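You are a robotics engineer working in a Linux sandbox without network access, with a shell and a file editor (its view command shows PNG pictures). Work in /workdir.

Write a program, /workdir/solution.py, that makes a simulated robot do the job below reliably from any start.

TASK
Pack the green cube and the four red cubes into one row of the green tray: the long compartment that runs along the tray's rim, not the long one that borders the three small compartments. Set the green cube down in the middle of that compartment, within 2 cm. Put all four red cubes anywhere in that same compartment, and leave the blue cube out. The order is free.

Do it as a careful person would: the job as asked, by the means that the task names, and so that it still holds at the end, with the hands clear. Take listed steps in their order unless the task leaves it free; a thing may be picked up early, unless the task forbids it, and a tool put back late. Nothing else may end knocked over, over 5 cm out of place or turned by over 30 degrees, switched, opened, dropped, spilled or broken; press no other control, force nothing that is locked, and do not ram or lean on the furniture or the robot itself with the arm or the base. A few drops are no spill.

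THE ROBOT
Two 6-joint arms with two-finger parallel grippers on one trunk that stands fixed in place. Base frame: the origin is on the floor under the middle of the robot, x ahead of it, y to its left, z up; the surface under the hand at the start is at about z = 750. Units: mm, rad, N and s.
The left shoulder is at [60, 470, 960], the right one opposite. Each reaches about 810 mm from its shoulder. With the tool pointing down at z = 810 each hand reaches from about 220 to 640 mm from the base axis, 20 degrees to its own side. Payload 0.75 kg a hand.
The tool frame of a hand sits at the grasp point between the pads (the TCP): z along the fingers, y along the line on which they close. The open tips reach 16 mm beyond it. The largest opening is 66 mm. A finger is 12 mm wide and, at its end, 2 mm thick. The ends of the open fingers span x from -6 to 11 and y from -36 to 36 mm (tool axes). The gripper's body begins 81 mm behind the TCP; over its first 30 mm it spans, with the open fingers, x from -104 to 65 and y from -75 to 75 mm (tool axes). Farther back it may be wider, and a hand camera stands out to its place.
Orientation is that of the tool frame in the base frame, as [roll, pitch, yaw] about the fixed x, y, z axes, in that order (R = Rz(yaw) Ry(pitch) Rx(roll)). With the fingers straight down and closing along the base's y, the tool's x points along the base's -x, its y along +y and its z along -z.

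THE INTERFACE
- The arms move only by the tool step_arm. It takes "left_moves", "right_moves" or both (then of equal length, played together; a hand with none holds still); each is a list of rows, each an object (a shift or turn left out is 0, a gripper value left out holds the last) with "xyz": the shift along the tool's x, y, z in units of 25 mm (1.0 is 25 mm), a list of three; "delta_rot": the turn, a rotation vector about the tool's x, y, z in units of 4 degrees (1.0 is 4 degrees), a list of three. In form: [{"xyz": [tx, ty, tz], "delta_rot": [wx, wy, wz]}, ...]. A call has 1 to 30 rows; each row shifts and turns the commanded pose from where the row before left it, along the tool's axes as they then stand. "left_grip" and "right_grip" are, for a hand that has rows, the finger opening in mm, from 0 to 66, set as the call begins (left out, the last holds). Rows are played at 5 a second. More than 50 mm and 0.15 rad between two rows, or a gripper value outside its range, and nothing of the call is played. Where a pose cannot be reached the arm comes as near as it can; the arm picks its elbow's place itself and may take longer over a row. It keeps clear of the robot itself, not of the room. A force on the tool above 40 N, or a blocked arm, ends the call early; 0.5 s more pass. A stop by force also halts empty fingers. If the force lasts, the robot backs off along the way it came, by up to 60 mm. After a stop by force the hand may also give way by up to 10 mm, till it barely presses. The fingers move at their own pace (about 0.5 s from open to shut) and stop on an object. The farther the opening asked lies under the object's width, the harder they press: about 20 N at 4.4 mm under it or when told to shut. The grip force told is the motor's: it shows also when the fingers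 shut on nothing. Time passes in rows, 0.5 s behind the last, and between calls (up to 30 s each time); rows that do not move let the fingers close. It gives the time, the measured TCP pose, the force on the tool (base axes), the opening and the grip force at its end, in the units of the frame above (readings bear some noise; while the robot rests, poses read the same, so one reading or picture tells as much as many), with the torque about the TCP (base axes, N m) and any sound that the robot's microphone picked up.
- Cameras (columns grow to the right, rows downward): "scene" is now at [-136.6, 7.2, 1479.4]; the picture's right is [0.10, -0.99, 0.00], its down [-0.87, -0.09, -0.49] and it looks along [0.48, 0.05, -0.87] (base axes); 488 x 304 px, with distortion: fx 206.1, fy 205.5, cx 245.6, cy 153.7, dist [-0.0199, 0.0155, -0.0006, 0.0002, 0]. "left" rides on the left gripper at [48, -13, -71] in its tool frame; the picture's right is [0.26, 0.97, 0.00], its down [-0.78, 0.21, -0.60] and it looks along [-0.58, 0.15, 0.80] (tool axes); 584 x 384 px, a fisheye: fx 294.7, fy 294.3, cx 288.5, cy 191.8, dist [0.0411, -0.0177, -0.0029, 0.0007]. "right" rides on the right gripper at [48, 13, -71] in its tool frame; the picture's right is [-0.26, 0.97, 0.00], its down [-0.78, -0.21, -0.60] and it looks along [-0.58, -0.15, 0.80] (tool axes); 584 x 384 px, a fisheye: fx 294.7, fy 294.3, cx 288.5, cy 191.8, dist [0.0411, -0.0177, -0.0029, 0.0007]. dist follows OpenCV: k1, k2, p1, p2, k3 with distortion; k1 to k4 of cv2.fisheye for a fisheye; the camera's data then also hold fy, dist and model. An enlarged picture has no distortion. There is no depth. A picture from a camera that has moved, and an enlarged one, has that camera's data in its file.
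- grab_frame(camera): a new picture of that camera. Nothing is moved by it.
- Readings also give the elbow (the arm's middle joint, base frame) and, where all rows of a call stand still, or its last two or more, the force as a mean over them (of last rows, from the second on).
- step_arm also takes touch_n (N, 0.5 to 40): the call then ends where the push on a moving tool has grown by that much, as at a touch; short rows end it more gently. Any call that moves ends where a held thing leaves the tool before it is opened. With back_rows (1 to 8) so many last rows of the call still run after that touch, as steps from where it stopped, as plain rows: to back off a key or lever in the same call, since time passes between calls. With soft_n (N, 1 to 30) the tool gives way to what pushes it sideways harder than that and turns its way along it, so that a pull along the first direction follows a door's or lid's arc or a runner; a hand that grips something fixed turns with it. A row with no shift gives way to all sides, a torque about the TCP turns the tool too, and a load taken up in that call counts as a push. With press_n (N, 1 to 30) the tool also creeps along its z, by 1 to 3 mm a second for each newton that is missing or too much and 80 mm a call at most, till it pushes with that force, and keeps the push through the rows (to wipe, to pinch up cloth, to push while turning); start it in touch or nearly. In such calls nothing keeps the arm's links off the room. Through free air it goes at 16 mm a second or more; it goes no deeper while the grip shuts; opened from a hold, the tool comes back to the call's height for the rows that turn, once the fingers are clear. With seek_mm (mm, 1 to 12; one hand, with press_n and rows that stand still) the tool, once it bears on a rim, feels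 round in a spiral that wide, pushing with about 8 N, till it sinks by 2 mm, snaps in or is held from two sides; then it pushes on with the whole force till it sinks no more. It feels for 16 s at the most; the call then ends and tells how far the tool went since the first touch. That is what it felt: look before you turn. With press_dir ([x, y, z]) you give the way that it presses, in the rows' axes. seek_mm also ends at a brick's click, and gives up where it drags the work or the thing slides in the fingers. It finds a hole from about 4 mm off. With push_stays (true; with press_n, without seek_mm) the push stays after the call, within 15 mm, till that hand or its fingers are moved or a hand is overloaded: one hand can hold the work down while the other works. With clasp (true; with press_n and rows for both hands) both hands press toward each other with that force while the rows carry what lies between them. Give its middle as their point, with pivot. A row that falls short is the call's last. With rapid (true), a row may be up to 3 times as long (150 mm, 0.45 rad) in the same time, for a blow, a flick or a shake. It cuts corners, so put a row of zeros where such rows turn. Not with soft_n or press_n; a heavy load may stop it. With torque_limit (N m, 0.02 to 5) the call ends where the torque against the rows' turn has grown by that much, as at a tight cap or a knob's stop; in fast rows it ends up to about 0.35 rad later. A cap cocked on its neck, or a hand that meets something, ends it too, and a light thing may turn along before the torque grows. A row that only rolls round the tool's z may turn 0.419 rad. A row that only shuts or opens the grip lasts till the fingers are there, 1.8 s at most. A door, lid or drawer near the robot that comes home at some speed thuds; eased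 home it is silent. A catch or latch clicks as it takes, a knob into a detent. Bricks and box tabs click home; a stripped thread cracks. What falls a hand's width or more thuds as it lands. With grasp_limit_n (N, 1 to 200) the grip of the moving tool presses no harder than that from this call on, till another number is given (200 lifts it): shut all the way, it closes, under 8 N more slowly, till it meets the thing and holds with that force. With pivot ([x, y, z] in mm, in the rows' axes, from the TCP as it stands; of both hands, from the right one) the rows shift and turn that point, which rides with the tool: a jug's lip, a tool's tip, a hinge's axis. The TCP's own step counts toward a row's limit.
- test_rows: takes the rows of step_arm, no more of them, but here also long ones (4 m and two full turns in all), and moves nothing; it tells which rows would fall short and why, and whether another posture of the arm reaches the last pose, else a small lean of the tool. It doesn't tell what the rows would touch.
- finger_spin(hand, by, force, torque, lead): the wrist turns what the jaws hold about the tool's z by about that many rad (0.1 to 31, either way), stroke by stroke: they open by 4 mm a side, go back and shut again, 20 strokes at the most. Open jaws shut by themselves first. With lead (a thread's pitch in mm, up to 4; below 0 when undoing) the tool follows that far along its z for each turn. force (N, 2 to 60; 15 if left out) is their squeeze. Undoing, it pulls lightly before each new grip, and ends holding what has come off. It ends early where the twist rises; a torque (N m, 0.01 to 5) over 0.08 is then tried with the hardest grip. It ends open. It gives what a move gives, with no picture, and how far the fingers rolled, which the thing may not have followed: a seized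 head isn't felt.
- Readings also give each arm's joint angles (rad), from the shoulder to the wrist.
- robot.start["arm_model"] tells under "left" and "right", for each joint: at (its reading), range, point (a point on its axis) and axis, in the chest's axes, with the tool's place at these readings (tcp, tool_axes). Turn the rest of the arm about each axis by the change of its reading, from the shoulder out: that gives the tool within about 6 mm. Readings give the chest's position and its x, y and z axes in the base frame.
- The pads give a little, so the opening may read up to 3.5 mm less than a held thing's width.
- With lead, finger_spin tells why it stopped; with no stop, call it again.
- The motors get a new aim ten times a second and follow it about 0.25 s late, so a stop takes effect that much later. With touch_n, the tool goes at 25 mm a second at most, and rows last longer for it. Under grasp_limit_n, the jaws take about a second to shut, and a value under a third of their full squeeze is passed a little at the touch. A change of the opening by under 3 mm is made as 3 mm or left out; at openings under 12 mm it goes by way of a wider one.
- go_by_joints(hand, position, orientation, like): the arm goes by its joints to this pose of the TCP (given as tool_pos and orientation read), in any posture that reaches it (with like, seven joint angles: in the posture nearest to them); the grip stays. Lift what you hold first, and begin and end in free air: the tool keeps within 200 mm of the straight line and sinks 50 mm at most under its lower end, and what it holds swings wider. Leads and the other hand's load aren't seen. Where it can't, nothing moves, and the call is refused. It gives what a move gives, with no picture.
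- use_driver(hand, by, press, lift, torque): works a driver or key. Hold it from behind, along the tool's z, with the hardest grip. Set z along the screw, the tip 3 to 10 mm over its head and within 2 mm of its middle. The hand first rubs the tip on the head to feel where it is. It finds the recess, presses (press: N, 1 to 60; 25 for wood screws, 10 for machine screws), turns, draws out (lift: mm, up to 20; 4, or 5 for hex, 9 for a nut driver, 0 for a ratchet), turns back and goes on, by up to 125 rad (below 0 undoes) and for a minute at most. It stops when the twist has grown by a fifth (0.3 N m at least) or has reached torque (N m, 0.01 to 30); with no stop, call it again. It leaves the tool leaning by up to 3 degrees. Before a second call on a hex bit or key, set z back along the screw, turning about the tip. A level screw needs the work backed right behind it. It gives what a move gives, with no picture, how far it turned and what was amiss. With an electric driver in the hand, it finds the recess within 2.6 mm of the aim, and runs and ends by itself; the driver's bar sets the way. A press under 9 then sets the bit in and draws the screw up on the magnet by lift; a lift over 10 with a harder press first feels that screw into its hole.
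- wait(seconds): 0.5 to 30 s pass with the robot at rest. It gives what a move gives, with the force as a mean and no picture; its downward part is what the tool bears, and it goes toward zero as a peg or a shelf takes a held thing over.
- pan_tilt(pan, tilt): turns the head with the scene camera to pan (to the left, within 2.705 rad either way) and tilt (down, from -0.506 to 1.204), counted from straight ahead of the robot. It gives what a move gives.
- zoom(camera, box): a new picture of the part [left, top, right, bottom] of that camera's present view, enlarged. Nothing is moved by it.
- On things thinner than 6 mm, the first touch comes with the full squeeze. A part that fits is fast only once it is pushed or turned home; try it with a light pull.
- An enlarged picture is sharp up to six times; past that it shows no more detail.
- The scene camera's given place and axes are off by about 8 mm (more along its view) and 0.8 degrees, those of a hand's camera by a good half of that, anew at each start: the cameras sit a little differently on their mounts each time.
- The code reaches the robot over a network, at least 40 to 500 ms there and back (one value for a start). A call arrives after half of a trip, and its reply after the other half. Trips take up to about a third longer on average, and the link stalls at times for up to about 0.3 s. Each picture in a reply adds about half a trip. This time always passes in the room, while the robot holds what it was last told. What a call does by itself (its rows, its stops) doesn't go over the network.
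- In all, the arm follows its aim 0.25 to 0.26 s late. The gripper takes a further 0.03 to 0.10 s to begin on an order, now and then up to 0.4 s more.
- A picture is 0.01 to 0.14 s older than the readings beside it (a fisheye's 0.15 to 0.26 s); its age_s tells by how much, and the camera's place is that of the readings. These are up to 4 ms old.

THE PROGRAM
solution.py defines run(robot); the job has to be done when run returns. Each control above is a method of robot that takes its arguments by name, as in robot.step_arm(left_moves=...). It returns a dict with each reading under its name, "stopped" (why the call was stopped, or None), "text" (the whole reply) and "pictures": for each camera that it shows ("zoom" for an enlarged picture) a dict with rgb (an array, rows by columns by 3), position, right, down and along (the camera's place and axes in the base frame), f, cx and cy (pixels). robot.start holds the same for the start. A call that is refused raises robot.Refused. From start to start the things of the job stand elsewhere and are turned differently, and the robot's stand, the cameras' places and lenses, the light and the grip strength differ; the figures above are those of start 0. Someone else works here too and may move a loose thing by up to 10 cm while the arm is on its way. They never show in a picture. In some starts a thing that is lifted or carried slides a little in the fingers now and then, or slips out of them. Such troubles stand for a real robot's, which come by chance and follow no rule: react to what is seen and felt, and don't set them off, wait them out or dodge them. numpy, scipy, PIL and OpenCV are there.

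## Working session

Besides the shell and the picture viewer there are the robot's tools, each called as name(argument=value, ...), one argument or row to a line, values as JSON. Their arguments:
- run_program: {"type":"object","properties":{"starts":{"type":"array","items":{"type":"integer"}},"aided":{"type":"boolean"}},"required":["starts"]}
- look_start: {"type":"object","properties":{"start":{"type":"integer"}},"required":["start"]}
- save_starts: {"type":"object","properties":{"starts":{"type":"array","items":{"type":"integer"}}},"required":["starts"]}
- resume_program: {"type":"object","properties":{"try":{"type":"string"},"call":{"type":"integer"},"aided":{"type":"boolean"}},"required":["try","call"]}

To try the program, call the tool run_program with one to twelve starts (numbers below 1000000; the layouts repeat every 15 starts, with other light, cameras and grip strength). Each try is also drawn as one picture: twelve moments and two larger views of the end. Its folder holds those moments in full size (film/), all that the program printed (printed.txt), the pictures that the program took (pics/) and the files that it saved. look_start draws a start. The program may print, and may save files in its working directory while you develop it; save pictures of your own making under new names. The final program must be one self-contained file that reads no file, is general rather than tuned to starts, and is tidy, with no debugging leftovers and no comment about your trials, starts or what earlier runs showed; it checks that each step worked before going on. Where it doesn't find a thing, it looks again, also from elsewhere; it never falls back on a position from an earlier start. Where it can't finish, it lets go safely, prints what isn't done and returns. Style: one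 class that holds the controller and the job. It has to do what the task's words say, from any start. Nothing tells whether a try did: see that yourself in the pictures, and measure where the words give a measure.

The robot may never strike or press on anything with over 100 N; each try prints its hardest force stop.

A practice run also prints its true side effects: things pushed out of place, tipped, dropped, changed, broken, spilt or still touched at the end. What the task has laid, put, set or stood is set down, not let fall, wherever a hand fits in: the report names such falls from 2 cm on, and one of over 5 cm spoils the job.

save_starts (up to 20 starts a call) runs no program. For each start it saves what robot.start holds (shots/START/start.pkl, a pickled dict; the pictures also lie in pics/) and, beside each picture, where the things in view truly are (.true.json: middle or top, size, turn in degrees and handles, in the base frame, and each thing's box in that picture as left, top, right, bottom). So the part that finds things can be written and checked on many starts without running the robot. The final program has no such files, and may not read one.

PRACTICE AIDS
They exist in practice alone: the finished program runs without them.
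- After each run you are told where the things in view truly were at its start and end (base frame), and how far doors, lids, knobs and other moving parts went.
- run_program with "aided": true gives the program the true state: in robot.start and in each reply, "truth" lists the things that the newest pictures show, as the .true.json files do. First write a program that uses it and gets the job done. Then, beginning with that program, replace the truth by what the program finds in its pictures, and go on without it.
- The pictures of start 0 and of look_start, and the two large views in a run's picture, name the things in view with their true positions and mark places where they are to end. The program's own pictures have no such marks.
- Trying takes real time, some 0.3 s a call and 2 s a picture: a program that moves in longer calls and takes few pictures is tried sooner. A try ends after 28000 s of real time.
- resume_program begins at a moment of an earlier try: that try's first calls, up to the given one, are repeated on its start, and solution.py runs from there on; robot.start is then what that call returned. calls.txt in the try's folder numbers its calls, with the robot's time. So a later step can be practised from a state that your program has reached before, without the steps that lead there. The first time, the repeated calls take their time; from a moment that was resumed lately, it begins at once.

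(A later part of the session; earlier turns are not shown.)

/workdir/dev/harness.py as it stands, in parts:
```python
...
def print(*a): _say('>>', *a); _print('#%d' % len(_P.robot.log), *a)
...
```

```bash
cd /workdir/dev; tail -n +421 job.py; cat harness.py
```

```text
            self.set_grip(arm, OPEN)
        if arm.mount is None:
            self.find_mount(arm)
        for height in (HIGH, LOW):
            self.settle(arm, hovering(tool_at(cube.pose, stance), height), 12 if height == HIGH else 6)
            self.look(arm, cube)
        if stance.opening < OPEN:
            self.set_grip(arm, stance.opening)
        self.descend(arm, tool_at(cube.pose, stance))
        self.set_grip(arm, 0)
        if not HELD_WIDTH[0] < self.width(arm) < HELD_WIDTH[1]:
            self.set_grip(arm, stance.opening)
            raise RuntimeError(f"the fingers didn't close on the {cube.kind} cube's faces")
        self.cubes = [other for other in self.cubes if other is not cube]
        self.load = Record(arm=arm, kind=cube.kind, lean=stance.lean, cost=0.0,
                           pose=make_pose((0, 0, GRASP_DEPTH), turn((0, stance.lean, 0))))
        self.ascend(arm)

    def release_pose(self, stance, on_tray):
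        """The tool's pose at which the held cube, as it sits in the fingers, stands at the stance's place."""
        place = self.tray.pose @ on_tray
        rotation = tool_at(place, stance)[:3, :3]
        corners = transform(self.load.pose, CUBE_CORNERS) @ rotation.T
        foot = (*corners.mean(0)[:2], corners[:, 2].min())
        return make_pose(place[:3, 3] - (0, 0, HALF) - foot, rotation)

    def put(self, stance, final):
        arm, on_tray = stance.arm, np.linalg.inv(self.tray.pose) @ stance.place
        for height in (CARRY, LOW + 6):
            self.settle(arm, raised(self.release_pose(stance, on_tray), height), 12 if height == CARRY else 6)
            self.look(arm, self.tray if final else None)
        self.descend(arm, self.release_pose(stance, on_tray))
        self.load = None
        self.set_grip(arm, stance.opening)
        self.ascend(arm)

    def advance(self):
        """Moves one cube to the row or to a relay place."""
        move = self.plan(self.load.kind, self.cubes, [self.load]) if self.load else self.choose()
        if move.cost == np.inf:
            raise RuntimeError("no hand has room to move a cube")
        stance = move.grasp
        try:
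            if not self.load:
                self.pick(move.cube, stance)
            stance = move.release
            self.put(stance, move.final)
        except (RuntimeError, self.robot.Refused):
            self.failures.append((stance.arm.name, tool_at(stance.place, stance)))
            raise

    def undone(self):
        """What the last survey shows to be left of the job."""
        if self.tray is None:
            return ["the tray was not found"]
        return ([f"a {cube.kind} cube is not in its place" for cube in misplaced(self.tray, self.cubes)]
                + [f"{self.missing()[colour]} {colour} not found" for colour in ("green", "red") if self.missing()[colour]]
                + [f"a {self.load.kind} cube is in the hand" for _ in range(bool(self.load))]
                + ["the blue cube is in the row" for cube in self.cubes if cube.kind == "blue" and in_row(self.tray, cube)])

    def run(self):
        setbacks = 0
        for _ in range(MOST_MOVES):
            try:
                self.survey()
                if not self.undone():
                    print("Done: the green cube is in the middle of the row, with the four red ones beside it.")
                    return
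                self.advance()
                setbacks = 0
            except (RuntimeError, self.robot.Refused) as setback:
                print(f"Setback: {setback}")
                setbacks += 1
                if setbacks == MOST_SETBACKS:
                    break
        print("Not done: " + "; ".join(self.undone()))


def run(robot):
    Packer(robot).run()


# ======================= practice harness (not part of the final program)
import pickle as _pickle, time as _time, traceback as _tb
np.set_printoptions(suppress=True, precision=1, linewidth=170)
class _Tap:
    def __init__(s, robot): s._r, s.log, s.start, s.Refused = robot, [], robot.start, robot.Refused
    def __getattr__(s, name):
        def call(**kw):
            try: r = getattr(s._r, name)(**kw)
            except s._r.Refused as e:
                s.log.append((name, kw, str(e))); raise
            s.log.append((name, kw, dict(r))); return r
        return call
_lines = []
def _say(*a): _lines.append(' '.join(str(x) for x in a))
_locate = locate
def locate(view, things, spread, pivot):
    r = _locate(view, things, spread, pivot)
    _say('      fit#%d' % len(_P.robot.log), things[0].kind, r.camera[:3], r.camera[3:] / DEGREE, ' '.join('%s%d/%d' % (t.kind[0], round(a * b), b) for t, a, b in zip(things, r.share, r.seen)))
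    return r
def _wrap(name, after):
    f = getattr(Packer, name)
    def g(self, *a, **k):
        r = f(self, *a, **k); after(self, r, *a, **k); return r
    setattr(Packer, name, g)
def _st(s): return '%s@%s hd%.0f lean%.0f bank%.0f d%.0f op%s c%.1f' % (s.arm.name, s.place[:2, 3], wrap(heading(s.place) + s.twist) / DEGREE, s.lean / DEGREE, s.bank / DEGREE, np.linalg.norm(wrist_offset(s.arm, tool_at(s.place, s))), s.opening, s.cost)
_wrap('survey', lambda p, r: _say('SURVEY#%d t=%.0f' % (len(p.robot.log), p.reading.get('clock', 0)), 'tray', p.tray.pose[:2, 3], '%.1f' % (heading(p.tray.pose) / DEGREE),
      ' '.join('%s%s' % (c.kind[0], 'T%s' % to_local(p.tray.pose, c.pose[:3, 3])[:2] if c.pose[2, 3] > 767 else c.pose[:2, 3]) for c in p.cubes)))
def _after_move(p, r, arm, goal):
    t = p.tool_pose(arm)
    _say('        mv#%d' % len(p.robot.log), arm.name[0], goal[:3, 3], 'miss', t[:3, 3] - goal[:3, 3], turn_vector(t[:3, :3] @ goal[:3, :3].T) / DEGREE, 'F', np.array(p.reading[arm.name + '_wrist_force']), 'w', p.width(arm))
_wrap('move', _after_move)
_wrap('set_grip', lambda p, r, arm, o: _say('    grip#%d' % len(p.robot.log), o, '->', p.width(arm), p.reading[arm.name + '_grip_force'], p.tool_pose(arm)[:3, 3]))
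_wrap('find_load', lambda p, r, arm, v: _say('      load', p.load.pose[:3, 3]))
_pick, _put = Packer.pick, Packer.put
def _pick2(p, cube, s): _say('  PICK', cube.kind, _st(s)); return _pick(p, cube, s)
def _put2(p, s, final): _say('  PUT', 'final' if final else 'relay', _st(s)); return _put(p, s, final)
Packer.pick, Packer.put = _pick2, _put2
_print = print
def print(*a): _say('>>', *a); _print('#%d' % len(_P.robot.log), *a)
def run(robot):
    global _P
    tap = _Tap(robot); _P = Packer(tap)
    try: _P.run()
    except Exception: _print(_tb.format_exc()); _say(_tb.format_exc())
    open('trace.txt', 'w').write('\n'.join(_lines) + '\n')
    _pickle.dump((robot.start, tap.log), open('log.pkl', 'wb'))
```

run_program(
  starts=[15,16,17,18,19,20,21,22,23,24,25,26],
)

```text
start 15: the program ran to its end; ended at 284 s after 260 calls; force stops 0; side effects: none; picture: runs/008_start15/film.png
truly, at the start (base frame, mm): cube middle [285.0, 30.0, 765.0], turned 57.0 degrees; tray's long outer compartment top [421.0, 353.0, 754.0], turned 15.0 degrees; cube middle [426.0, 89.0, 765.0], turned -96.0 degrees; cube middle [424.0, 51.0, 765.0], turned -90.0 degrees; cube middle [424.0, 12.0, 765.0], turned -88.0 degrees; cube middle [426.0, -27.0, 765.0], turned -87.0 degrees; compartment tray middle [440.0, 279.0, 767.0], turned 15.0 degrees; read key middle [508.0, 562.0, 776.0], slid to -0.0 (shut 0.0, open 2.0); colour reader middle [530.0, 580.0, 765.0], turned -90.0 degrees; turntable key middle [704.0, 620.0, 772.0], slid to -0.0 (shut 0.0, open 2.0); mug middle [790.0, 470.0, 797.0], turned -70.0 degrees; cube middle [570.0, 40.0, 765.0], turned -90.0 degrees
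truly, at the end (base frame, mm): cube middle [419.0, 353.0, 769.0], turned 15.0 degrees; tray's long outer compartment top [421.0, 353.0, 754.0], turned 15.0 degrees; cube middle [470.0, 365.0, 769.0], turned -75.0 degrees; cube middle [522.0, 380.0, 769.0], turned -74.0 degrees; cube middle [369.0, 340.0, 769.0], turned -75.0 degrees; cube middle [321.0, 327.0, 769.0], turned -166.0 degrees; read key middle [508.0, 562.0, 776.0], slid to -0.0 (shut 0.0, open 2.0); colour reader middle [530.0, 580.0, 765.0], turned -90.0 degrees; compartment tray middle [440.0, 279.0, 767.0], turned 15.0 degrees; sorting board middle [460.0, 810.0, 758.0], turned -90.0 degrees
truly, parts that move: read key slides from 0 (shut) to 2 (open) mm: -0 at the start, -0 to -0 on the way, -0 at the end; turntable key slides from 0 (shut) to 2 (open) mm: -0 at the start, -0 to -0 on the way, -0 at the end; turntable plate turns from 0 (shut) to 360 (open) degrees: 0 at the start, 0 to 0 on the way, 0 at the end
#260 Done: the green cube is in the middle of the row, with the four red ones beside it.

start 16: the program ran to its end; ended at 570 s after 363 calls; force stops 0; side effects: none; picture: runs/008_start16/film.png
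truly, at the start (base frame, mm): cube middle [320.0, -79.0, 765.0], turned 162.0 degrees; tray's long outer compartment top [447.0, 270.0, 754.0], turned 27.0 degrees; cube middle [386.0, -31.0, 765.0], turned -96.0 degrees; cube middle [385.0, -69.0, 765.0], turned -90.0 degrees; cube middle [384.0, -108.0, 765.0], turned -88.0 degrees; cube middle [387.0, -147.0, 765.0], turned -87.0 degrees; cube middle [531.0, -80.0, 765.0], turned -90.0 degrees; compartment tray middle [482.0, 202.0, 767.0], turned 27.0 degrees
truly, at the end (base frame, mm): cube middle [447.0, 271.0, 769.0], turned -63.0 degrees; tray's long outer compartment top [447.0, 270.0, 754.0], turned 27.0 degrees; cube middle [534.0, 316.0, 769.0], turned -63.0 degrees; cube middle [356.0, 222.0, 769.0], turned -63.0 degrees; cube middle [402.0, 247.0, 769.0], turned -63.0 degrees; cube middle [493.0, 293.0, 769.0], turned 117.0 degrees; read key middle [558.0, 512.0, 776.0], slid to -0.0 (shut 0.0, open 2.0); colour reader middle [580.0, 530.0, 765.0], turned -90.0 degrees; sorting board middle [510.0, 760.0, 758.0], turned -90.0 degrees; compartment tray middle [482.0, 202.0, 767.0], turned 27.0 degrees
truly, parts that move: read key slides from 0 (shut) to 2 (open) mm: -0 at the start, -0 to -0 on the way, -0 at the end; turntable key slides from 0 (shut) to 2 (open) mm: -0 at the start, -0 to -0 on the way, -0 at the end; turntable plate turns from 0 (shut) to 360 (open) degrees: 0 at the start, 0 to 0 on the way, 0 at the end
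#363 Done: the green cube is in the middle of the row, with the four red ones beside it.

start 17: the program ran to its end; ended at 469 s after 380 calls; force stops 0; side effects: none; picture: runs/008_start17/film.png
truly, at the start (base frame, mm): cube middle [260.0, -216.0, 765.0], turned -71.0 degrees; tray's long outer compartment top [381.0, 128.0, 754.0], turned 89.0 degrees; cube middle [476.0, -161.0, 765.0], turned -96.0 degrees; cube middle [474.0, -199.0, 765.0], turned -90.0 degrees; cube middle [474.0, -239.0, 765.0], turned -88.0 degrees; cube middle [476.0, -277.0, 765.0], turned -87.0 degrees; compartment tray middle [458.0, 126.0, 767.0], turned 89.0 degrees; cube middle [620.0, -211.0, 765.0], turned -90.0 degrees; barrel plug middle [700.0, -118.0, 755.0], turned 108.0 degrees
truly, at the end (base frame, mm): cube middle [381.0, 127.0, 769.0], turned -1.0 degrees; tray's long outer compartment top [381.0, 127.0, 754.0], turned 89.0 degrees; cube middle [379.0, 25.0, 769.0], turned 177.0 degrees; cube middle [381.0, 181.0, 769.0], turned 89.0 degrees; cube middle [381.0, 231.0, 769.0], turned 178.0 degrees; cube middle [380.0, 77.0, 769.0], turned 89.0 degrees; read key middle [558.0, 562.0, 776.0], slid to -0.0 (shut 0.0, open 2.0); colour reader middle [580.0, 580.0, 765.0], turned -90.0 degrees; sorting board middle [510.0, 810.0, 758.0], turned -90.0 degrees
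truly, parts that move: read key slides from 0 (shut) to 2 (open) mm: -0 at the start, -0 to -0 on the way, -0 at the end
#380 Done: the green cube is in the middle of the row, with the four red ones beside it.

start 18: the program ran to its end; ended at 306 s after 225 calls; force stops 0; side effects: none; picture: runs/008_start18/film.png
truly, at the start (base frame, mm): cube middle [239.0, 62.0, 765.0], turned 110.0 degrees; tray's long outer compartment top [515.0, 413.0, 754.0], turned -13.0 degrees; cube middle [476.0, 107.0, 765.0], turned -96.0 degrees; cube middle [474.0, 68.0, 765.0], turned -90.0 degrees; cube middle [474.0, 29.0, 765.0], turned -88.0 degrees; cube middle [476.0, -10.0, 765.0], turned -87.0 degrees; compartment tray middle [498.0, 338.0, 767.0], turned -13.0 degrees; read key middle [558.0, 562.0, 776.0], slid to -0.0 (shut 0.0, open 2.0); cube middle [620.0, 57.0, 765.0], turned -90.0 degrees; colour reader middle [580.0, 580.0, 765.0], turned -90.0 degrees; barrel plug middle [700.0, -118.0, 755.0], turned 108.0 degrees
truly, at the end (base frame, mm): cube middle [512.0, 414.0, 769.0], turned -12.0 degrees; tray's long outer compartment top [515.0, 413.0, 754.0], turned -13.0 degrees; cube middle [564.0, 408.0, 769.0], turned 77.0 degrees; cube middle [462.0, 426.0, 769.0], turned -102.0 degrees; cube middle [409.0, 430.0, 769.0], turned 78.0 degrees; cube middle [616.0, 396.0, 769.0], turned 79.0 degrees; read key middle [558.0, 562.0, 776.0], slid to -0.0 (shut 0.0, open 2.0); compartment tray middle [498.0, 338.0, 767.0], turned -13.0 degrees; colour reader middle [580.0, 580.0, 765.0], turned -90.0 degrees; sorting board middle [510.0, 810.0, 758.0], turned -90.0 degrees
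truly, parts that move: read key slides from 0 (shut) to 2 (open) mm: -0 at the start, -0 to -0 on the way, -0 at the end; turntable key slides from 0 (shut) to 2 (open) mm: -0 at the start, -0 to -0 on the way, -0 at the end; turntable plate turns from 0 (shut) to 360 (open) degrees: 0 at the start, 0 to 0 on the way, 0 at the end
#225 Done: the green cube is in the middle of the row, with the four red ones beside it.

start 19: the program ran to its end; ended at 301 s after 232 calls; force stops 1, the hardest at 40 N; side effects: none; picture: runs/008_start19/film.png
truly, at the start (base frame, mm): cube middle [295.0, 68.0, 765.0], turned 160.0 degrees; tray's long outer compartment top [592.0, 383.0, 754.0], turned -70.0 degrees; cube middle [526.0, 111.0, 765.0], turned -96.0 degrees; cube middle [524.0, 72.0, 765.0], turned -90.0 degrees; cube middle [524.0, 33.0, 765.0], turned -88.0 degrees; cube middle [526.0, -6.0, 765.0], turned -87.0 degrees; compartment tray middle [520.0, 357.0, 767.0], turned -70.0 degrees; cube middle [670.0, 61.0, 765.0], turned -90.0 degrees
truly, at the end (base frame, mm): cube middle [591.0, 386.0, 769.0], turned -70.0 degrees; tray's long outer compartment top [592.0, 383.0, 754.0], turned -70.0 degrees; cube middle [618.0, 336.0, 769.0], turned 20.0 degrees; cube middle [626.0, 286.0, 769.0], turned 18.0 degrees; cube middle [580.0, 434.0, 769.0], turned 19.0 degrees; cube middle [566.0, 484.0, 769.0], turned 17.0 degrees; compartment tray middle [520.0, 357.0, 767.0], turned -70.0 degrees; read key middle [608.0, 612.0, 776.0], slid to -0.0 (shut 0.0, open 2.0); colour reader middle [630.0, 630.0, 765.0], turned -90.0 degrees
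truly, parts that move: read key slides from 0 (shut) to 2 (open) mm: -0 at the start, -0 to -0 on the way, -0 at the end; turntable key slides from 0 (shut) to 2 (open) mm: -0 at the start, -0 to -0 on the way, -0 at the end; turntable plate turns from 0 (shut) to 360 (open) degrees: 0 at the start, 0 to 0 on the way, 0 at the end
#196 Setback: the left arm was stopped: stopped in row 1 (left hand): the force on the tool passed its limit at 40 N (the readings are from after the stop); the commanded pose is now the measured one
#232 Done: the green cube is in the middle of the row, with the four red ones beside it.

start 20: the program ran to its end; ended at 397 s after 327 calls; force stops 0; side effects: none; picture: runs/008_start20/film.png
truly, at the start (base frame, mm): cube middle [298.0, 9.0, 765.0], turned 29.0 degrees; tray's long outer compartment top [386.0, 378.0, 754.0], turned 92.0 degrees; cube middle [532.0, 69.0, 765.0], turned -96.0 degrees; cube middle [530.0, 31.0, 765.0], turned -90.0 degrees; cube middle [530.0, -8.0, 765.0], turned -88.0 degrees; cube middle [533.0, -47.0, 765.0], turned -87.0 degrees; compartment tray middle [463.0, 381.0, 767.0], turned 92.0 degrees; cube middle [677.0, 20.0, 765.0], turned -90.0 degrees; barrel plug middle [700.0, -68.0, 755.0], turned 108.0 degrees
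truly, at the end (base frame, mm): cube middle [386.0, 378.0, 769.0], turned 92.0 degrees; tray's long outer compartment top [386.0, 378.0, 754.0], turned 92.0 degrees; cube middle [390.0, 275.0, 769.0], turned 2.0 degrees; cube middle [388.0, 327.0, 769.0], turned 3.0 degrees; cube middle [384.0, 429.0, 769.0], turned 2.0 degrees; cube middle [383.0, 481.0, 769.0], turned -88.0 degrees; compartment tray middle [463.0, 381.0, 767.0], turned 92.0 degrees; read key middle [558.0, 612.0, 776.0], slid to -0.0 (shut 0.0, open 2.0); colour reader middle [580.0, 630.0, 765.0], turned -90.0 degrees; sorting board middle [510.0, 860.0, 758.0], turned -90.0 degrees
truly, parts that move: read key slides from 0 (shut) to 2 (open) mm: -0 at the start, -0 to -0 on the way, -0 at the end; turntable key slides from 0 (shut) to 2 (open) mm: -0 at the start, -0 to -0 on the way, -0 at the end
#327 Done: the green cube is in the middle of the row, with the four red ones beside it.

start 21: the program ran to its end; ended at 291 s after 211 calls; force stops 0; side effects: none; picture: runs/008_start21/film.png
truly, at the start (base frame, mm): cube middle [256.0, 37.0, 765.0], turned 147.0 degrees; tray's long outer compartment top [525.0, -41.0, 754.0], turned 135.0 degrees; cube middle [470.0, -133.0, 765.0], turned -141.0 degrees; cube middle [441.0, -158.0, 765.0], turned -135.0 degrees; cube middle [414.0, -186.0, 765.0], turned -132.0 degrees; cube middle [387.0, -215.0, 765.0], turned -132.0 degrees; cube middle [537.0, -269.0, 765.0], turned -135.0 degrees; compartment tray middle [579.0, 13.0, 767.0], turned 135.0 degrees; barrel plug middle [411.0, -508.0, 755.0], turned 63.0 degrees; bauble middle [656.0, -589.0, 1032.0], turned -105.0 degrees; bauble middle [744.0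, -465.0, 1032.0], turned -146.0 degrees; bauble middle [733.0, -506.0, 1110.0], turned -137.0 degrees
truly, at the end (base frame, mm): cube middle [524.0, -44.0, 769.0], turned 45.0 degrees; tray's long outer compartment top [525.0, -41.0, 754.0], turned 135.0 degrees; cube middle [490.0, 2.0, 769.0], turned -134.0 degrees; cube middle [562.0, -78.0, 769.0], turned -135.0 degrees; cube middle [601.0, -113.0, 769.0], turned -135.0 degrees; cube middle [451.0, 33.0, 769.0], turned 135.0 degrees; barrel plug middle [411.0, -508.0, 755.0], turned 63.0 degrees; ferrite bead middle [467.0, -530.0, 756.0], turned 65.0 degrees; bauble middle [656.0, -589.0, 1032.0], turned -105.0 degrees; cube middle [537.0, -269.0, 765.0], turned -135.0 degrees; pine cone ornament middle [698.0, -571.0, 878.0], turned -114.0 degrees
truly, parts that move: read key slides from 0 (shut) to 2 (open) mm: -0 at the start, -0 to -0 on the way, -0 at the end; turntable plate turns from 0 (shut) to 360 (open) degrees: 0 at the start, 0 to 0 on the way, 0 at the end
#211 Done: the green cube is in the middle of the row, with the four red ones beside it.

start 22: the program ran to its end; ended at 357 s after 252 calls; force stops 0; side effects: none; picture: runs/008_start22/film.png
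truly, at the start (base frame, mm): cube middle [294.0, -41.0, 765.0], turned 48.0 degrees; tray's long outer compartment top [410.0, 122.0, 754.0], turned 170.0 degrees; cube middle [479.0, 19.0, 765.0], turned -96.0 degrees; cube middle [477.0, -19.0, 765.0], turned -90.0 degrees; cube middle [477.0, -58.0, 765.0], turned -88.0 degrees; cube middle [480.0, -97.0, 765.0], turned -87.0 degrees; compartment tray middle [424.0, 198.0, 767.0], turned 170.0 degrees; cube middle [623.0, -30.0, 765.0], turned -90.0 degrees
truly, at the end (base frame, mm): cube middle [412.0, 121.0, 769.0], turned -9.0 degrees; tray's long outer compartment top [410.0, 122.0, 754.0], turned 170.0 degrees; cube middle [460.0, 106.0, 769.0], turned -100.0 degrees; cube middle [508.0, 98.0, 769.0], turned 171.0 degrees; cube middle [311.0, 143.0, 769.0], turned -100.0 degrees; cube middle [356.0, 133.0, 769.0], turned -10.0 degrees; read key middle [508.0, 562.0, 776.0], slid to -0.0 (shut 0.0, open 2.0); colour reader middle [530.0, 580.0, 765.0], turned -90.0 degrees; sorting board middle [460.0, 810.0, 758.0], turned -90.0 degrees; compartment tray middle [424.0, 198.0, 767.0], turned 170.0 degrees
truly, parts that move: read key slides from 0 (shut) to 2 (open) mm: -0 at the start, -0 to -0 on the way, -0 at the end; turntable key slides from 0 (shut) to 2 (open) mm: -0 at the start, -0 to -0 on the way, -0 at the end
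#252 Done: the green cube is in the middle of the row, with the four red ones beside it.

start 23: the program ran to its end; ended at 557 s after 388 calls; force stops 0; side effects: none; picture: runs/008_start23/film.png
truly, at the start (base frame, mm): cube middle [296.0, -87.0, 765.0], turned 52.0 degrees; tray's long outer compartment top [495.0, 318.0, 754.0], turned -46.0 degrees; cube middle [476.0, -41.0, 765.0], turned -96.0 degrees; cube middle [474.0, -79.0, 765.0], turned -90.0 degrees; cube middle [474.0, -119.0, 765.0], turned -88.0 degrees; cube middle [476.0, -157.0, 765.0], turned -87.0 degrees; compartment tray middle [440.0, 264.0, 767.0], turned -46.0 degrees; cube middle [620.0, -91.0, 765.0], turned -90.0 degrees
truly, at the end (base frame, mm): cube middle [494.0, 317.0, 769.0], turned 134.0 degrees; tray's long outer compartment top [495.0, 317.0, 754.0], turned -46.0 degrees; cube middle [568.0, 243.0, 769.0], turned -136.0 degrees; cube middle [456.0, 353.0, 769.0], turned -46.0 degrees; cube middle [529.0, 279.0, 769.0], turned -46.0 degrees; cube middle [424.0, 391.0, 769.0], turned 44.0 degrees; read key middle [558.0, 612.0, 776.0], slid to -0.0 (shut 0.0, open 2.0); compartment tray middle [440.0, 264.0, 767.0], turned -46.0 degrees; colour reader middle [580.0, 630.0, 765.0], turned -90.0 degrees
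truly, parts that move: read key slides from 0 (shut) to 2 (open) mm: -0 at the start, -0 to -0 on the way, -0 at the end; turntable key slides from 0 (shut) to 2 (open) mm: -0 at the start, -0 to -0 on the way, -0 at the end
#388 Done: the green cube is in the middle of the row, with the four red ones beside it.

start 24: the program ran to its end; ended at 643 s after 422 calls; force stops 0; side effects: none; picture: runs/008_start24/film.png
truly, at the start (base frame, mm): cube middle [274.0, -130.0, 765.0], turned 74.0 degrees; tray's long outer compartment top [411.0, 153.0, 754.0], turned 85.0 degrees; cube middle [426.0, -110.0, 765.0], turned -96.0 degrees; cube middle [424.0, -148.0, 765.0], turned -90.0 degrees; cube middle [424.0, -187.0, 765.0], turned -88.0 degrees; cube middle [426.0, -226.0, 765.0], turned -87.0 degrees; compartment tray middle [487.0, 146.0, 767.0], turned 85.0 degrees; cube middle [570.0, -159.0, 765.0], turned -90.0 degrees; barrel plug middle [650.0, -118.0, 755.0], turned 108.0 degrees; ferrite bead middle [704.0, -95.0, 756.0], turned 110.0 degrees
truly, at the end (base frame, mm): cube middle [410.0, 154.0, 769.0], turned 176.0 degrees; tray's long outer compartment top [411.0, 153.0, 754.0], turned 85.0 degrees; cube middle [404.0, 48.0, 769.0], turned 85.0 degrees; cube middle [406.0, 103.0, 769.0], turned 85.0 degrees; cube middle [416.0, 203.0, 769.0], turned 85.0 degrees; cube middle [421.0, 257.0, 769.0], turned 175.0 degrees; read key middle [508.0, 562.0, 776.0], slid to -0.0 (shut 0.0, open 2.0); colour reader middle [530.0, 580.0, 765.0], turned -90.0 degrees; sorting board middle [460.0, 810.0, 758.0], turned -90.0 degrees
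truly, parts that move: read key slides from 0 (shut) to 2 (open) mm: -0 at the start, -0 to -0 on the way, -0 at the end; turntable key slides from 0 (shut) to 2 (open) mm: -0 at the start, -0 to -0 on the way, -0 at the end
#422 Done: the green cube is in the middle of the row, with the four red ones beside it.

start 25: the program ran to its end; ended at 560 s after 369 calls; force stops 0; side effects: none; picture: runs/008_start25/film.png
truly, at the start (base frame, mm): cube middle [295.0, -82.0, 765.0], turned -116.0 degrees; tray's long outer compartment top [456.0, 249.0, 754.0], turned 24.0 degrees; cube middle [515.0, -31.0, 765.0], turned -96.0 degrees; cube middle [513.0, -69.0, 765.0], turned -90.0 degrees; cube middle [513.0, -108.0, 765.0], turned -88.0 degrees; cube middle [516.0, -147.0, 765.0], turned -87.0 degrees; compartment tray middle [487.0, 179.0, 767.0], turned 24.0 degrees
truly, at the end (base frame, mm): cube middle [455.0, 250.0, 769.0], turned -155.0 degrees; tray's long outer compartment top [456.0, 249.0, 754.0], turned 24.0 degrees; cube middle [408.0, 229.0, 769.0], turned -156.0 degrees; cube middle [503.0, 270.0, 769.0], turned -157.0 degrees; cube middle [552.0, 291.0, 769.0], turned -66.0 degrees; cube middle [362.0, 206.0, 769.0], turned -66.0 degrees; read key middle [558.0, 512.0, 776.0], slid to -0.0 (shut 0.0, open 2.0); colour reader middle [580.0, 530.0, 765.0], turned -90.0 degrees; sorting board middle [510.0, 760.0, 758.0], turned -90.0 degrees; compartment tray middle [487.0, 179.0, 767.0], turned 24.0 degrees
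truly, parts that move: read key slides from 0 (shut) to 2 (open) mm: -0 at the start, -0 to -0 on the way, -0 at the end; turntable key slides from 0 (shut) to 2 (open) mm: -0 at the start, -0 to -0 on the way, -0 at the end; turntable plate turns from 0 (shut) to 360 (open) degrees: 0 at the start, 0 to 0 on the way, 0 at the end
#369 Done: the green cube is in the middle of the row, with the four red ones beside it.

start 26: the program ran to its end; ended at 419 s after 259 calls; force stops 0; side effects: none; picture: runs/008_start26/film.png
truly, at the start (base frame, mm): cube middle [230.0, 19.0, 765.0], turned 154.0 degrees; tray's long outer compartment top [532.0, 272.0, 754.0], turned -84.0 degrees; cube middle [476.0, 72.0, 765.0], turned -96.0 degrees; cube middle [474.0, 34.0, 765.0], turned -90.0 degrees; cube middle [474.0, -6.0, 765.0], turned -88.0 degrees; cube middle [476.0, -44.0, 765.0], turned -87.0 degrees; compartment tray middle [456.0, 264.0, 767.0], turned -84.0 degrees; cube middle [620.0, 22.0, 765.0], turned -90.0 degrees; barrel plug middle [700.0, -168.0, 755.0], turned 108.0 degrees
truly, at the end (base frame, mm): cube middle [533.0, 271.0, 769.0], turned -84.0 degrees; tray's long outer compartment top [532.0, 272.0, 754.0], turned -84.0 degrees; cube middle [542.0, 221.0, 769.0], turned 5.0 degrees; cube middle [542.0, 168.0, 769.0], turned 6.0 degrees; cube middle [531.0, 324.0, 769.0], turned 4.0 degrees; cube middle [523.0, 375.0, 769.0], turned 6.0 degrees; read key middle [558.0, 512.0, 776.0], slid to -0.0 (shut 0.0, open 2.0); colour reader middle [580.0, 530.0, 765.0], turned -90.0 degrees; compartment tray middle [456.0, 264.0, 767.0], turned -84.0 degrees; sorting board middle [510.0, 760.0, 758.0], turned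 -90.0 degrees
truly, parts that move: read key slides from 0 (shut) to 2 (open) mm: -0 at the start, -0 to -0 on the way, -0 at the end; turntable key slides from 0 (shut) to 2 (open) mm: -0 at the start, -0 to -0 on the way, -0 at the end; turntable plate turns from 0 (shut) to 360 (open) degrees: 0 at the start, 0 to 0 on the way, 0 at the end
#259 Done: the green cube is in the middle of the row, with the four red ones beside it.
```

```bash
cd /workdir/dev; cat > t_dist.py <<'E'
import sys,re,glob,numpy as np
def parse(line):
    m=re.match(r'SURVEY#(\d+) t=(\d+) tray \[([^\]]*)\] (\S+) (.*)',line)
    tray=np.array(m.group(3).split(),float); yaw=np.radians(float(m.group(4)))
    R=np.array([[np.cos(yaw),-np.sin(yaw)],[np.sin(yaw),np.cos(yaw)]])
    cubes=[]
    for k,t,p in re.findall(r'([rgb])(T?)\[([^\]]*)\]',m.group(5)):
        p=np.array(p.split(),float)
        cubes.append((k, tray+R@p if t else p))
    return int(m.group(1)),tray,yaw,cubes
for d in sorted(sum([glob.glob('/workdir/runs/'+a) for a in sys.argv[1:]],[])):
    prev=None; pick=put=None; out=[]; picks=0; relays=0; loads=[]; maxF=0
    try: lines=open(d+'/trace.txt').read().split('\n')
    except: continue
    for l in lines:
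        if l.startswith('SURVEY'):
            cur=parse(l)
            if prev:
                if np.linalg.norm(cur[1]-prev[1])>2.5 or abs(cur[2]-prev[2])>0.015: out.append('#%d tray moved %s %.1f'%(cur[0],np.round(cur[1]-prev[1]),np.degrees(cur[2]-prev[2])))
                for k,p in cur[3]:
                    ds=[np.linalg.norm(p-q) for kk,q in prev[3] if kk==k]+([np.linalg.norm(p-put)] if put is not None else [])
                    if not ds or min(ds)>5: out.append('#%d %s at %s off by %.0f'%(cur[0],k,np.round(p),min(ds+[999])))
            if len(cur[3])!=6: out.append('#%d %d cubes'%(cur[0],len(cur[3])))
            prev=cur; put=None
        elif l.strip().startswith('PUT'):
            put=np.array(re.search(r'@\[([^\]]*)\]',l).group(1).split(),float); relays+='relay' in l
        elif l.strip().startswith('PICK'): picks+=1
        elif l.strip().startswith('load'):
            loads.append(np.array(re.search(r'\[([^\]]*)\]',l).group(1).split(),float)-(0,0,10))
        elif l.startswith('>>') and 'Done' not in l: out.append(l[:110])
        elif l.strip().startswith('mv#'):
            maxF=max(maxF,np.linalg.norm(np.array(re.search(r'F \[([^\]]*)\]',l).group(1).split(),float)))
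    print(d.split('/')[-1],'picks',picks,'relays',relays,'max load off',np.round(np.abs(loads).max(0),1) if loads else None,'maxF %.0f'%maxF)
    for o in out: print('     ',o)
E
python3 t_dist.py '008_*'; grep -n -B22 -A12 '>> Setback' ../runs/008_start19/trace.txt | cut -c1-200
```

```text
008_start15 picks 6 relays 1 max load off [4.3 0.3 4. ] maxF 22
008_start16 picks 9 relays 4 max load off [2.9 0.2 4. ] maxF 21
008_start17 picks 9 relays 4 max load off [1.1 0.1 4.1] maxF 25
      #92 r at [267.   4.] off by 8
008_start18 picks 5 relays 0 max load off [2.9 0.2 4. ] maxF 27
008_start19 picks 5 relays 0 max load off [1.4 0.2 5.5] maxF 38
      >> Setback: the left arm was stopped: stopped in row 1 (left hand): the force on the tool passed its limit at 
      #208 5 cubes
008_start20 picks 8 relays 3 max load off [5.5 0.2 3.9] maxF 29
      #289 r at [302.  45.] off by 5
008_start21 picks 5 relays 0 max load off [4.  0.1 3. ] maxF 27
      #52 r at [500.  -4.] off by 9
      #211 r at [459.  26.] off by 6
008_start22 picks 6 relays 1 max load off [3.7 0.2 2.9] maxF 30
      #213 r at [363. 130.] off by 6
008_start23 picks 9 relays 4 max load off [2.1 0.3 7.4] maxF 25
      #342 r at [384.  44.] off by 5
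008_start24 picks 10 relays 5 max load off [2.3 0.1 2.9] maxF 24
      #52 r at [266.   4.] off by 7
      #134 r at [264.   4.] off by 5
      #212 r at [263.   4.] off by 5
      #294 r at [262.   5.] off by 5
      #378 g at [264.   7.] off by 8
008_start25 picks 9 relays 4 max load off [3.4 0.2 4.2] maxF 23
      #91 r at [304.   3.] off by 5
008_start26 picks 6 relays 1 max load off [2.8 0.2 3.7] maxF 25
147-        mv#167 l [560.  444.3 773.8] miss [-0.3 -1.3 -0. ] [-0.1 -0.2  0.1] F [ 2.1 -0.3  5.7] w 29.2
148-    grip#168 34.0 -> 34.0 0.2 [559.7 443.  773.6]
149-        mv#169 l [562.8 442.6 788.9] miss [ -6.2   1.  -16.5] [ 0.5  2.1 -0.4] F [-1.6  0.7 -5.4] w 34.0
150-        mv#170 l [562.8 442.6 804.9] miss [-1.2 -1.3 -6.9] [-0.3  0.5 -0.2] F [ 8.5 -1.  -9.1] w 34.0
151-        mv#171 l [559.7 443.  843. ] miss [-3.   1.3 -1.6] [0.1 0.3 0.1] F [ -2.7   0.5 -10.5] w 34.0
152-        mv#173 l [300. 520. 970.] miss [-0.5 -1.1  1.5] [-0.3 -0.6 -0.1] F [15.5  1.4  0.2] w 34.0
153-SURVEY#178 t=233 tray [504.5 365.9] -69.5 gT[-3.4 76.3] r[515.4   2.2] rT[52.5 85.3] rT[-53.   82.7] rT[102.9  76.2] b[658.7  71.4]
154-  PICK red left@[515.4   2.2] hd-87 lean24 bank10 d568 op66.0 c11.6
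155-    grip#179 66.0 -> 66.0 0.1 [297.7 519.  971.4]
156-        mv#183 l [502.6  30.5 871.6] miss [ 0.9  0.  -0.4] [-0.2 -0.1 -0.1] F [-22.4  20.6  -0.9] w 66.0
157-      fit#184 tray [ 0.3 -0.3  0.6] [ 0.5  0.2 -0.1] t0/0 g0/0 r37/42 r0/0 r0/0 r0/0 b37/37
158-        mv#185 l [512.7   5.7 816.6] miss [-3.3  0.5 -2.7] [ 0.5  0.6 -0.4] F [-21.8  21.5   3.5] w 66.0
159-      fit#186 tray [ 0.3  0.7 -1.6] [-0.3  0.3 -0. ] t0/0 g0/0 r38/42 r0/0 r0/0 r0/0 b11/11
160-        mv#187 l [513.1   5.6 804.6] miss [ 1.7 -0.5  2.6] [-0.1 -0.5  0.3] F [-13.1  14.    3.7] w 66.0
161-        mv#188 l [513.1   5.6 792.6] miss [-0.4 -1.7  0.4] [-0.1  0.1 -0.2] F [-24.9  22.7   3.1] w 66.0
162-        mv#189 l [513.1   5.6 782.6] miss [ 2.1 -2.5  5. ] [-0.5 -0.5  0.1] F [ 4.5 -3.7  4.7] w 66.0
163-        mv#190 l [513.1   5.6 782.6] miss [-1.2  0.3 -2.6] [0.2 0.1 0.1] F [ 9.3 -8.8  3.9] w 66.0
164-        mv#191 l [513.1   5.6 782.6] miss [-1.5  0.7 -2.7] [0.3 0.2 0.1] F [-24.8  23.9   3.6] w 66.0
165-        mv#192 l [513.1   5.6 776.6] miss [-0.1 -0.1  0. ] [ 0.   0.  -0.2] F [-25.8  23.1   4.4] w 66.0
166-    grip#193 0 -> 29.6 22.7 [513.1   5.4 776.7]
167-        mv#194 l [515.4   3.3 792.1] miss [ -2.4   3.1 -15.1] [ 1.1  0.8 -0.2] F [-11.2   9.3  -2.4] w 29.4
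168-        mv#195 l [515.4   3.3 808.1] miss [ -1.5   1.4 -12.3] [0.6 0.7 0.1] F [ 27.2 -26.3  -5.8] w 29.4
169:>> Setback: the left arm was stopped: stopped in row 1 (left hand): the force on the tool passed its limit at 40 N (the readings are from after the stop); the commanded pose is now the measured on
170-        mv#197 l [515.9   2.7 811.3] miss [ -2.6   2.6 -15. ] [ 0.8  0.9 -0. ] F [ 23.8 -23.1  -5. ] w 29.4
171-        mv#198 l [515.9   2.7 827.3] miss [-1.9  2.7 -9.5] [0.6 0.6 0.2] F [ 7.8 -8.6 -8.7] w 29.4
172-        mv#199 l [513.6   4.8 843. ] miss [-0.4  0.3 -0.1] [-0.2 -0.1  0.1] F [ 2.3 -1.3 -8.9] w 29.4
173-        mv#203 l [290. 520. 850.] miss [0.7 0.5 0.8] [-0.  -0.2 -0.1] F [12.6  0.7 -7.1] w 29.4
174-SURVEY#208 t=272 tray [504.5 365.9] -69.5 gT[-3.3 76.3] rT[52.5 85.3] rT[-53.   82.7] rT[102.9  76.1] b[658.7  71.4]
175-  PUT final left@[545.7 491.3] hd21 lean24 bank0 d406 op34.0 c2.5
176-        mv#210 l [541.9 489.8 846.1] miss [ 0.3  1.4 -0.3] [ 0.2 -0.2  0.2] F [-15.8   2.3   1.6] w 29.4
177-      fit#211 red [-1.1 -0.2 -0.2] [-3.  -0.4  0.3] r34/38
178-      load [ 1.1  0.2 10.2]
179-      fit#211 tray [-0.5 -0.6 -0.8] [ 0.4 -0.   0.2] t24/24 g18/18 r10/10 r16/24 r0/0 b0/0
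180-        mv#212 l [542.7 490.2 825.5] miss [-0.1 -1.9  1.5] [ 0.2  0.1 -0.2] F [-15.6   1.3   3.9] w 29.4
181-      fit#213 red [-0.   0.1  0.3] [-1.  -1.3 -0.2] r34/39
```

```bash
cd /workdir; ls runs/008_start19 runs/008_start19/film | head -50; for d in runs/008_*; do echo $d; grep -m1 SURVEY $d/trace.txt; done
```

```text
runs/008_start19:
calls.txt
film
film.png
log.pkl
pics
printed.txt
solution.py
trace.txt

runs/008_start19/film:
00_0s.png
01_21s.png
02_38s.png
03_61s.png
04_84s.png
05_102s.png
06_124s.png
07_150s.png
08_180s.png
09_223s.png
10_258s.png
11_301s.png
runs/008_start15
SURVEY#12 t=11 tray [448.3 282.6] 14.6 g[292.9  32.6] r[432.5  14.9] r[434.6 -24.5] r[432.4  54.3] r[434.3  92.2] b[579.   43.2]
runs/008_start16
SURVEY#13 t=16 tray [484.8 198.4] 27.1 g[322.5 -83.1] r[388.6 -35.2] r[387.6 -73.6] r[ 386.6 -112.6] r[ 389.7 -151.5] b[534.3 -84.9]
runs/008_start17
SURVEY#12 t=12 tray [460.1 128.1] 88.7 g[ 261.3 -214.6] r[ 478.3 -160. ] r[ 478.2 -275.9] r[ 476.2 -197.9] r[ 476.2 -238. ] b[ 622.6 -210. ]
runs/008_start18
SURVEY#11 t=11 tray [513.4 341.9] -12.5 g[254.2  64.6] r[492.2  -7.5] r[489.9  31.9] r[489.8  71.3] r[491.8 110.2] b[636.2  60.3]
runs/008_start19
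SURVEY#12 t=12 tray [504.4 365.9] -69.5 g[282.8  74. ] r[512.8  41.4] r[515.4   2.1] r[512.1  80.8] r[513.8 119.6] b[658.6  71.4]
runs/008_start20
SURVEY#12 t=12 tray [455.2 376.4] 92.9 g[294.1   2.4] r[526.8  26.4] r[527.4 -12.9] r[530.9 -52.3] r[528.3  64.9] b[674.3  16.6]
runs/008_start21
SURVEY#12 t=12 tray [590.3   6.2] 136.1 g[261.9  28.4] r[ 400.5 -225.9] r[ 481.3 -141.8] r[ 426.3 -196.1] r[ 453.6 -167.6] b[ 553.5 -280.1]
runs/008_start22
SURVEY#13 t=14 tray [434.  194.3] 170.3 g[301.3 -45.3] r[487.8 -23. ] r[489.5  15.8] r[488.3 -62.8] r[ 491.9 -102.1] b[638.4 -34. ]
runs/008_start23
SURVEY#13 t=14 tray [449.3 278.1] -45.3 g[308.  -74.6] r[487.8 -27. ] r[486.1 -65.4] r[ 486.5 -105.3] r[ 488.7 -143.2] b[632.5 -76.1]
runs/008_start24
SURVEY#12 t=14 tray [476.2 153.5] 85.0 g[ 264.1 -123.5] r[ 416.4 -103.3] r[ 414.6 -141.4] r[ 417.1 -219.4] r[ 414.9 -180.5] b[ 561.1 -151.9]
runs/008_start25
SURVEY#13 t=15 tray [483.8 182.8] 24.2 g[292.5 -79. ] r[511.  -65.8] r[ 511.2 -104.8] r[512.8 -27.4] r[ 514.4 -143.7] b[631.3 -74.3]
runs/008_start26
SURVEY#12 t=15 tray [455.6 269. ] -83.8 g[231.1  21.9] r[476.4  -1.6] r[478.9 -39.8] r[475.9  38.8] r[477.7  77.1] b[622.6  27.8]
```

View /workdir/runs/008_start19/film.png

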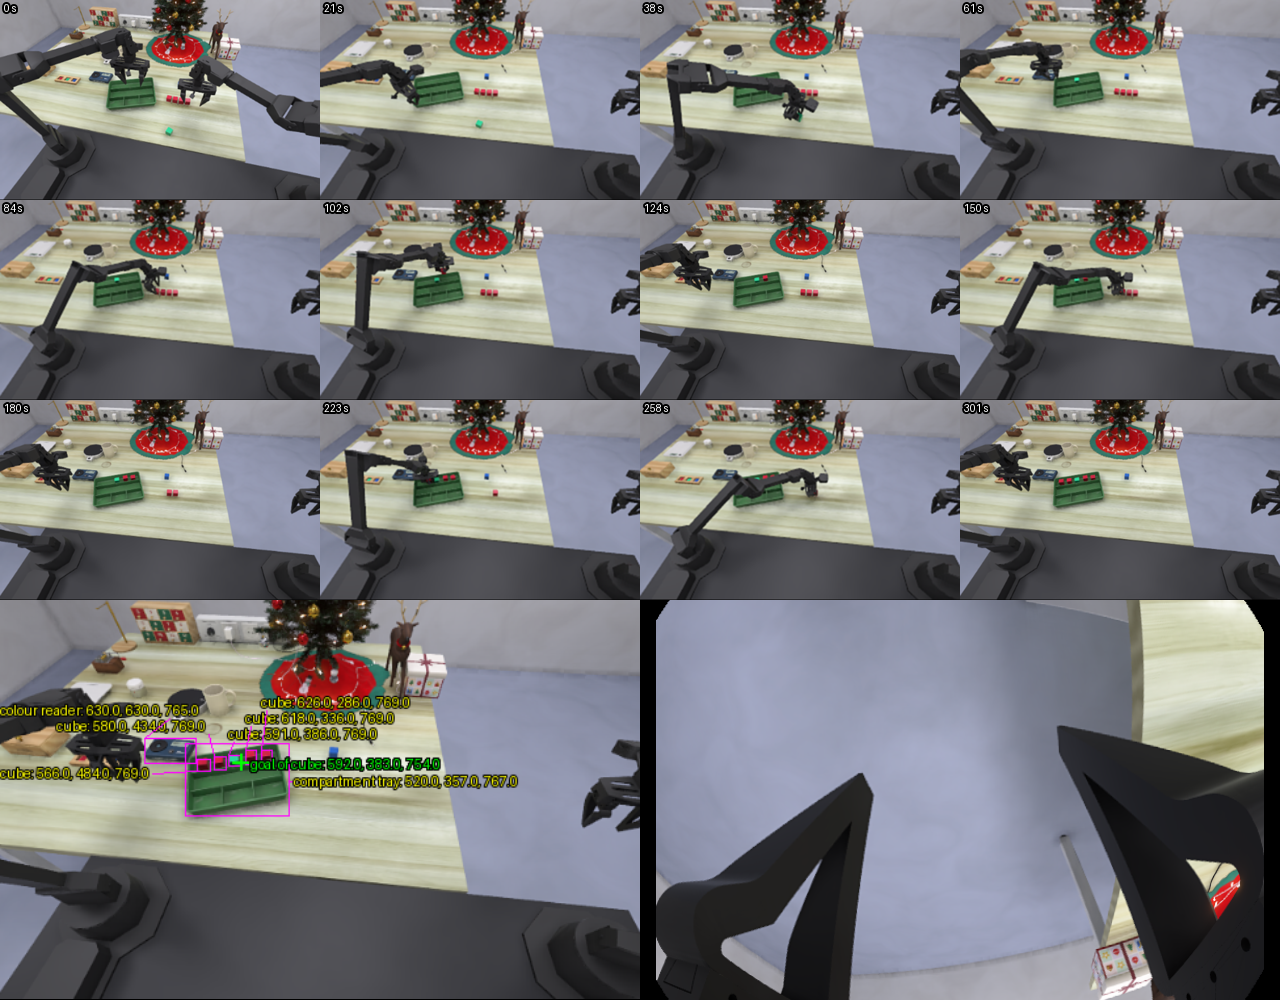

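```bash
cd /workdir/dev; cat > t_slide.py <<'E'
import sys,re,glob,pickle,numpy as np
np.set_printoptions(suppress=True, precision=1, linewidth=170)
for d in sorted(sum([glob.glob('/workdir/runs/'+a) for a in sys.argv[1:]],[])):
    lines=open(d+'/trace.txt').read().split('\n')
    out=[]; cur=None
    for l in lines:
        s=l.strip()
        if s.startswith('PICK'): cur=[]; out.append(cur)
        m=re.match(r'fit#(\d+) (red|green) \[([^\]]*)\] \[([^\]]*)\] (\S+)',s)
        if m: cur.append(np.array((m.group(3)+' '+m.group(4)).split(),float))
    print(d.split('/')[-1], ' | '.join(' '.join('%.0f,%.0f,%.0f°'%(-a[0],-a[2],-a[4]) for a in c) for c in out))
    st,log=pickle.load(open(d+'/log.pkl','rb'))
    J=np.array([[r['left_joint angles'],r['right_joint angles']] for n,k,r in log if isinstance(r,dict) and 'left_joint angles' in r])
    print('     max forearm roll',np.abs(J[:,:,4]).max(0),'min wrist',J[:,:,5].min(0), set(w for n,k,r in log if isinstance(r,dict) for w in re.findall(r'(?i)(thud|click|sound[^\n]*)',r['text'])))
E
python3 t_slide.py '008_*'
```

```text
008_start15 0,-4,2° 0,-0,0° | 3,-1,1° 0,-0,-0° | 4,0,2° -0,-0,0° | 4,2,0° -0,-0,2° | -0,-2,0° 0,-0,-0° | 1,-1,3° 1,-1,-3°
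     max forearm roll [0.5 0.5] min wrist [0.6 0.5] set()
008_start16 1,-0,2° -0,0,0° | -0,-2,2° 0,-0,0° | 1,-2,1° 0,0,-1° | -1,-4,-0° -0,0,-0° | 3,1,0° -0,-0,0° | 1,-2,1° -0,-0,1° | -2,-2,-1° -0,0,-0° | -1,-1,-0° 0,0,-0° | -0,-2,1° 0,-0,-0°
     max forearm roll [0.5 0.3] min wrist [0.5 0.7] set()
008_start17 -1,-1,1° 0,-0,0° | -0,-0,0° 0,0,-0° | -1,-4,-0° -0,-0,-0° | 1,-1,0° -0,0,-0° | 0,-4,1° -0,0,-0° | 0,-1,0° -0,0,0° | -1,-2,0° -0,0,-0° | -0,-2,1° 0,-0,-0° | 1,-1,-1° -0,0,1°
     max forearm roll [0.3 0.5] min wrist [0.6 0.6] set()
008_start18 -1,-2,3° -0,-0,-0° | 0,-0,0° -0,0,0° | 2,-1,1° -0,0,-0° | 3,2,0° 0,-0,-0° | -2,-4,-0° -0,-0,2°
     max forearm roll [0.6 0. ] min wrist [0.5 1.2] set()
008_start19 -1,-2,1° -0,0,0° | 1,0,1° 0,-0,-0° | 1,0,1° -0,0,-0° | -1,-6,2° 0,0,0° | 1,0,0° 0,-0,1°
     max forearm roll [0.5 0. ] min wrist [0.4 1.2] set()
008_start20 5,-2,1° 0,-0,-0° | 3,2,1° -0,0,-0° | 5,2,0° 0,-0,1° | -0,-1,-1° -0,0,1° | -1,-2,0° 0,-0,-0° | 0,-4,0° -0,0,0° | 3,-1,-0° -0,0,-0° | 0,-1,0° 0,-0,0°
     max forearm roll [0.7 0.8] min wrist [0.4 0.4] set()
008_start21 1,-0,2° -0,-0,0° | 4,2,-6° 0,-0,-0° | -2,-2,2° -0,0,-0° | 0,-1,1° 0,-0,0° | -0,-2,-0° 0,-0,2°
     max forearm roll [0.  0.7] min wrist [1.2 0.2] set()
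008_start22 -1,-2,-0° -0,0,-0° | 3,1,1° 0,-0,1° | -4,-2,-1° -0,0,0° | -0,-3,1° 0,-0,0° | 2,-1,0° 0,0,-0° | -1,-2,-0° 0,-0,-0°
     max forearm roll [0.8 0.7] min wrist [0.5 0.4] set()
008_start23 2,-1,-0° -0,0,-0° | -0,-2,0° 0,0,0° | -2,-2,-1° -0,0,-0° | 1,-1,-0° 1,2,-2° | 0,-1,1° 0,-0,-0° | -0,-1,1° -0,0,0° | 2,5,-3° -0,3,-2° | 1,-1,-0° -0,0,0° | 2,-0,-0° 0,-0,0°
     max forearm roll [0.4 0.8] min wrist [0.6 0.4] set()
008_start24 -1,-1,-0° 0,-0,-0° | -1,-3,-0° -0,0,-0° | 1,0,-0° 0,-0,0° | -0,-3,-0° -0,0,-0° | 0,-1,-0° 0,-0,0° | -0,-3,-0° -0,0,-0° | -2,-1,-1° 0,-0,0° | 1,0,0° -0,0,-0° | 0,-2,2° 0,0,0° | -0,2,2° -0,-0,-0°
     max forearm roll [0.3 0.3] min wrist [0.5 0.6] set()
008_start25 0,-3,1° 0,-0,-1° | -1,-1,-1° -0,-0,2° | 2,-0,0° 0,-0,-0° | -3,-4,0° -0,-0,1° | 1,-1,-1° -0,-0,-0° | 0,0,0° -0,0,-0° | -1,-1,0° -0,0,-0° | 4,-2,2° -0,0,-1° | -1,-1,0° -0,0,-0°
     max forearm roll [0.2 0.8] min wrist [0.5 0.6] set()
008_start26 -0,1,2° 0,-0,-0° | 2,1,0° -0,0,-0° | 1,-0,3° 0,-0,1° | -2,-4,2° 0,-0,0° | -3,-1,2° 0,0,-2° | 1,-1,1° -0,0,-0°
     max forearm roll [0.5 0.4] min wrist [0.5 0.6] set()
```

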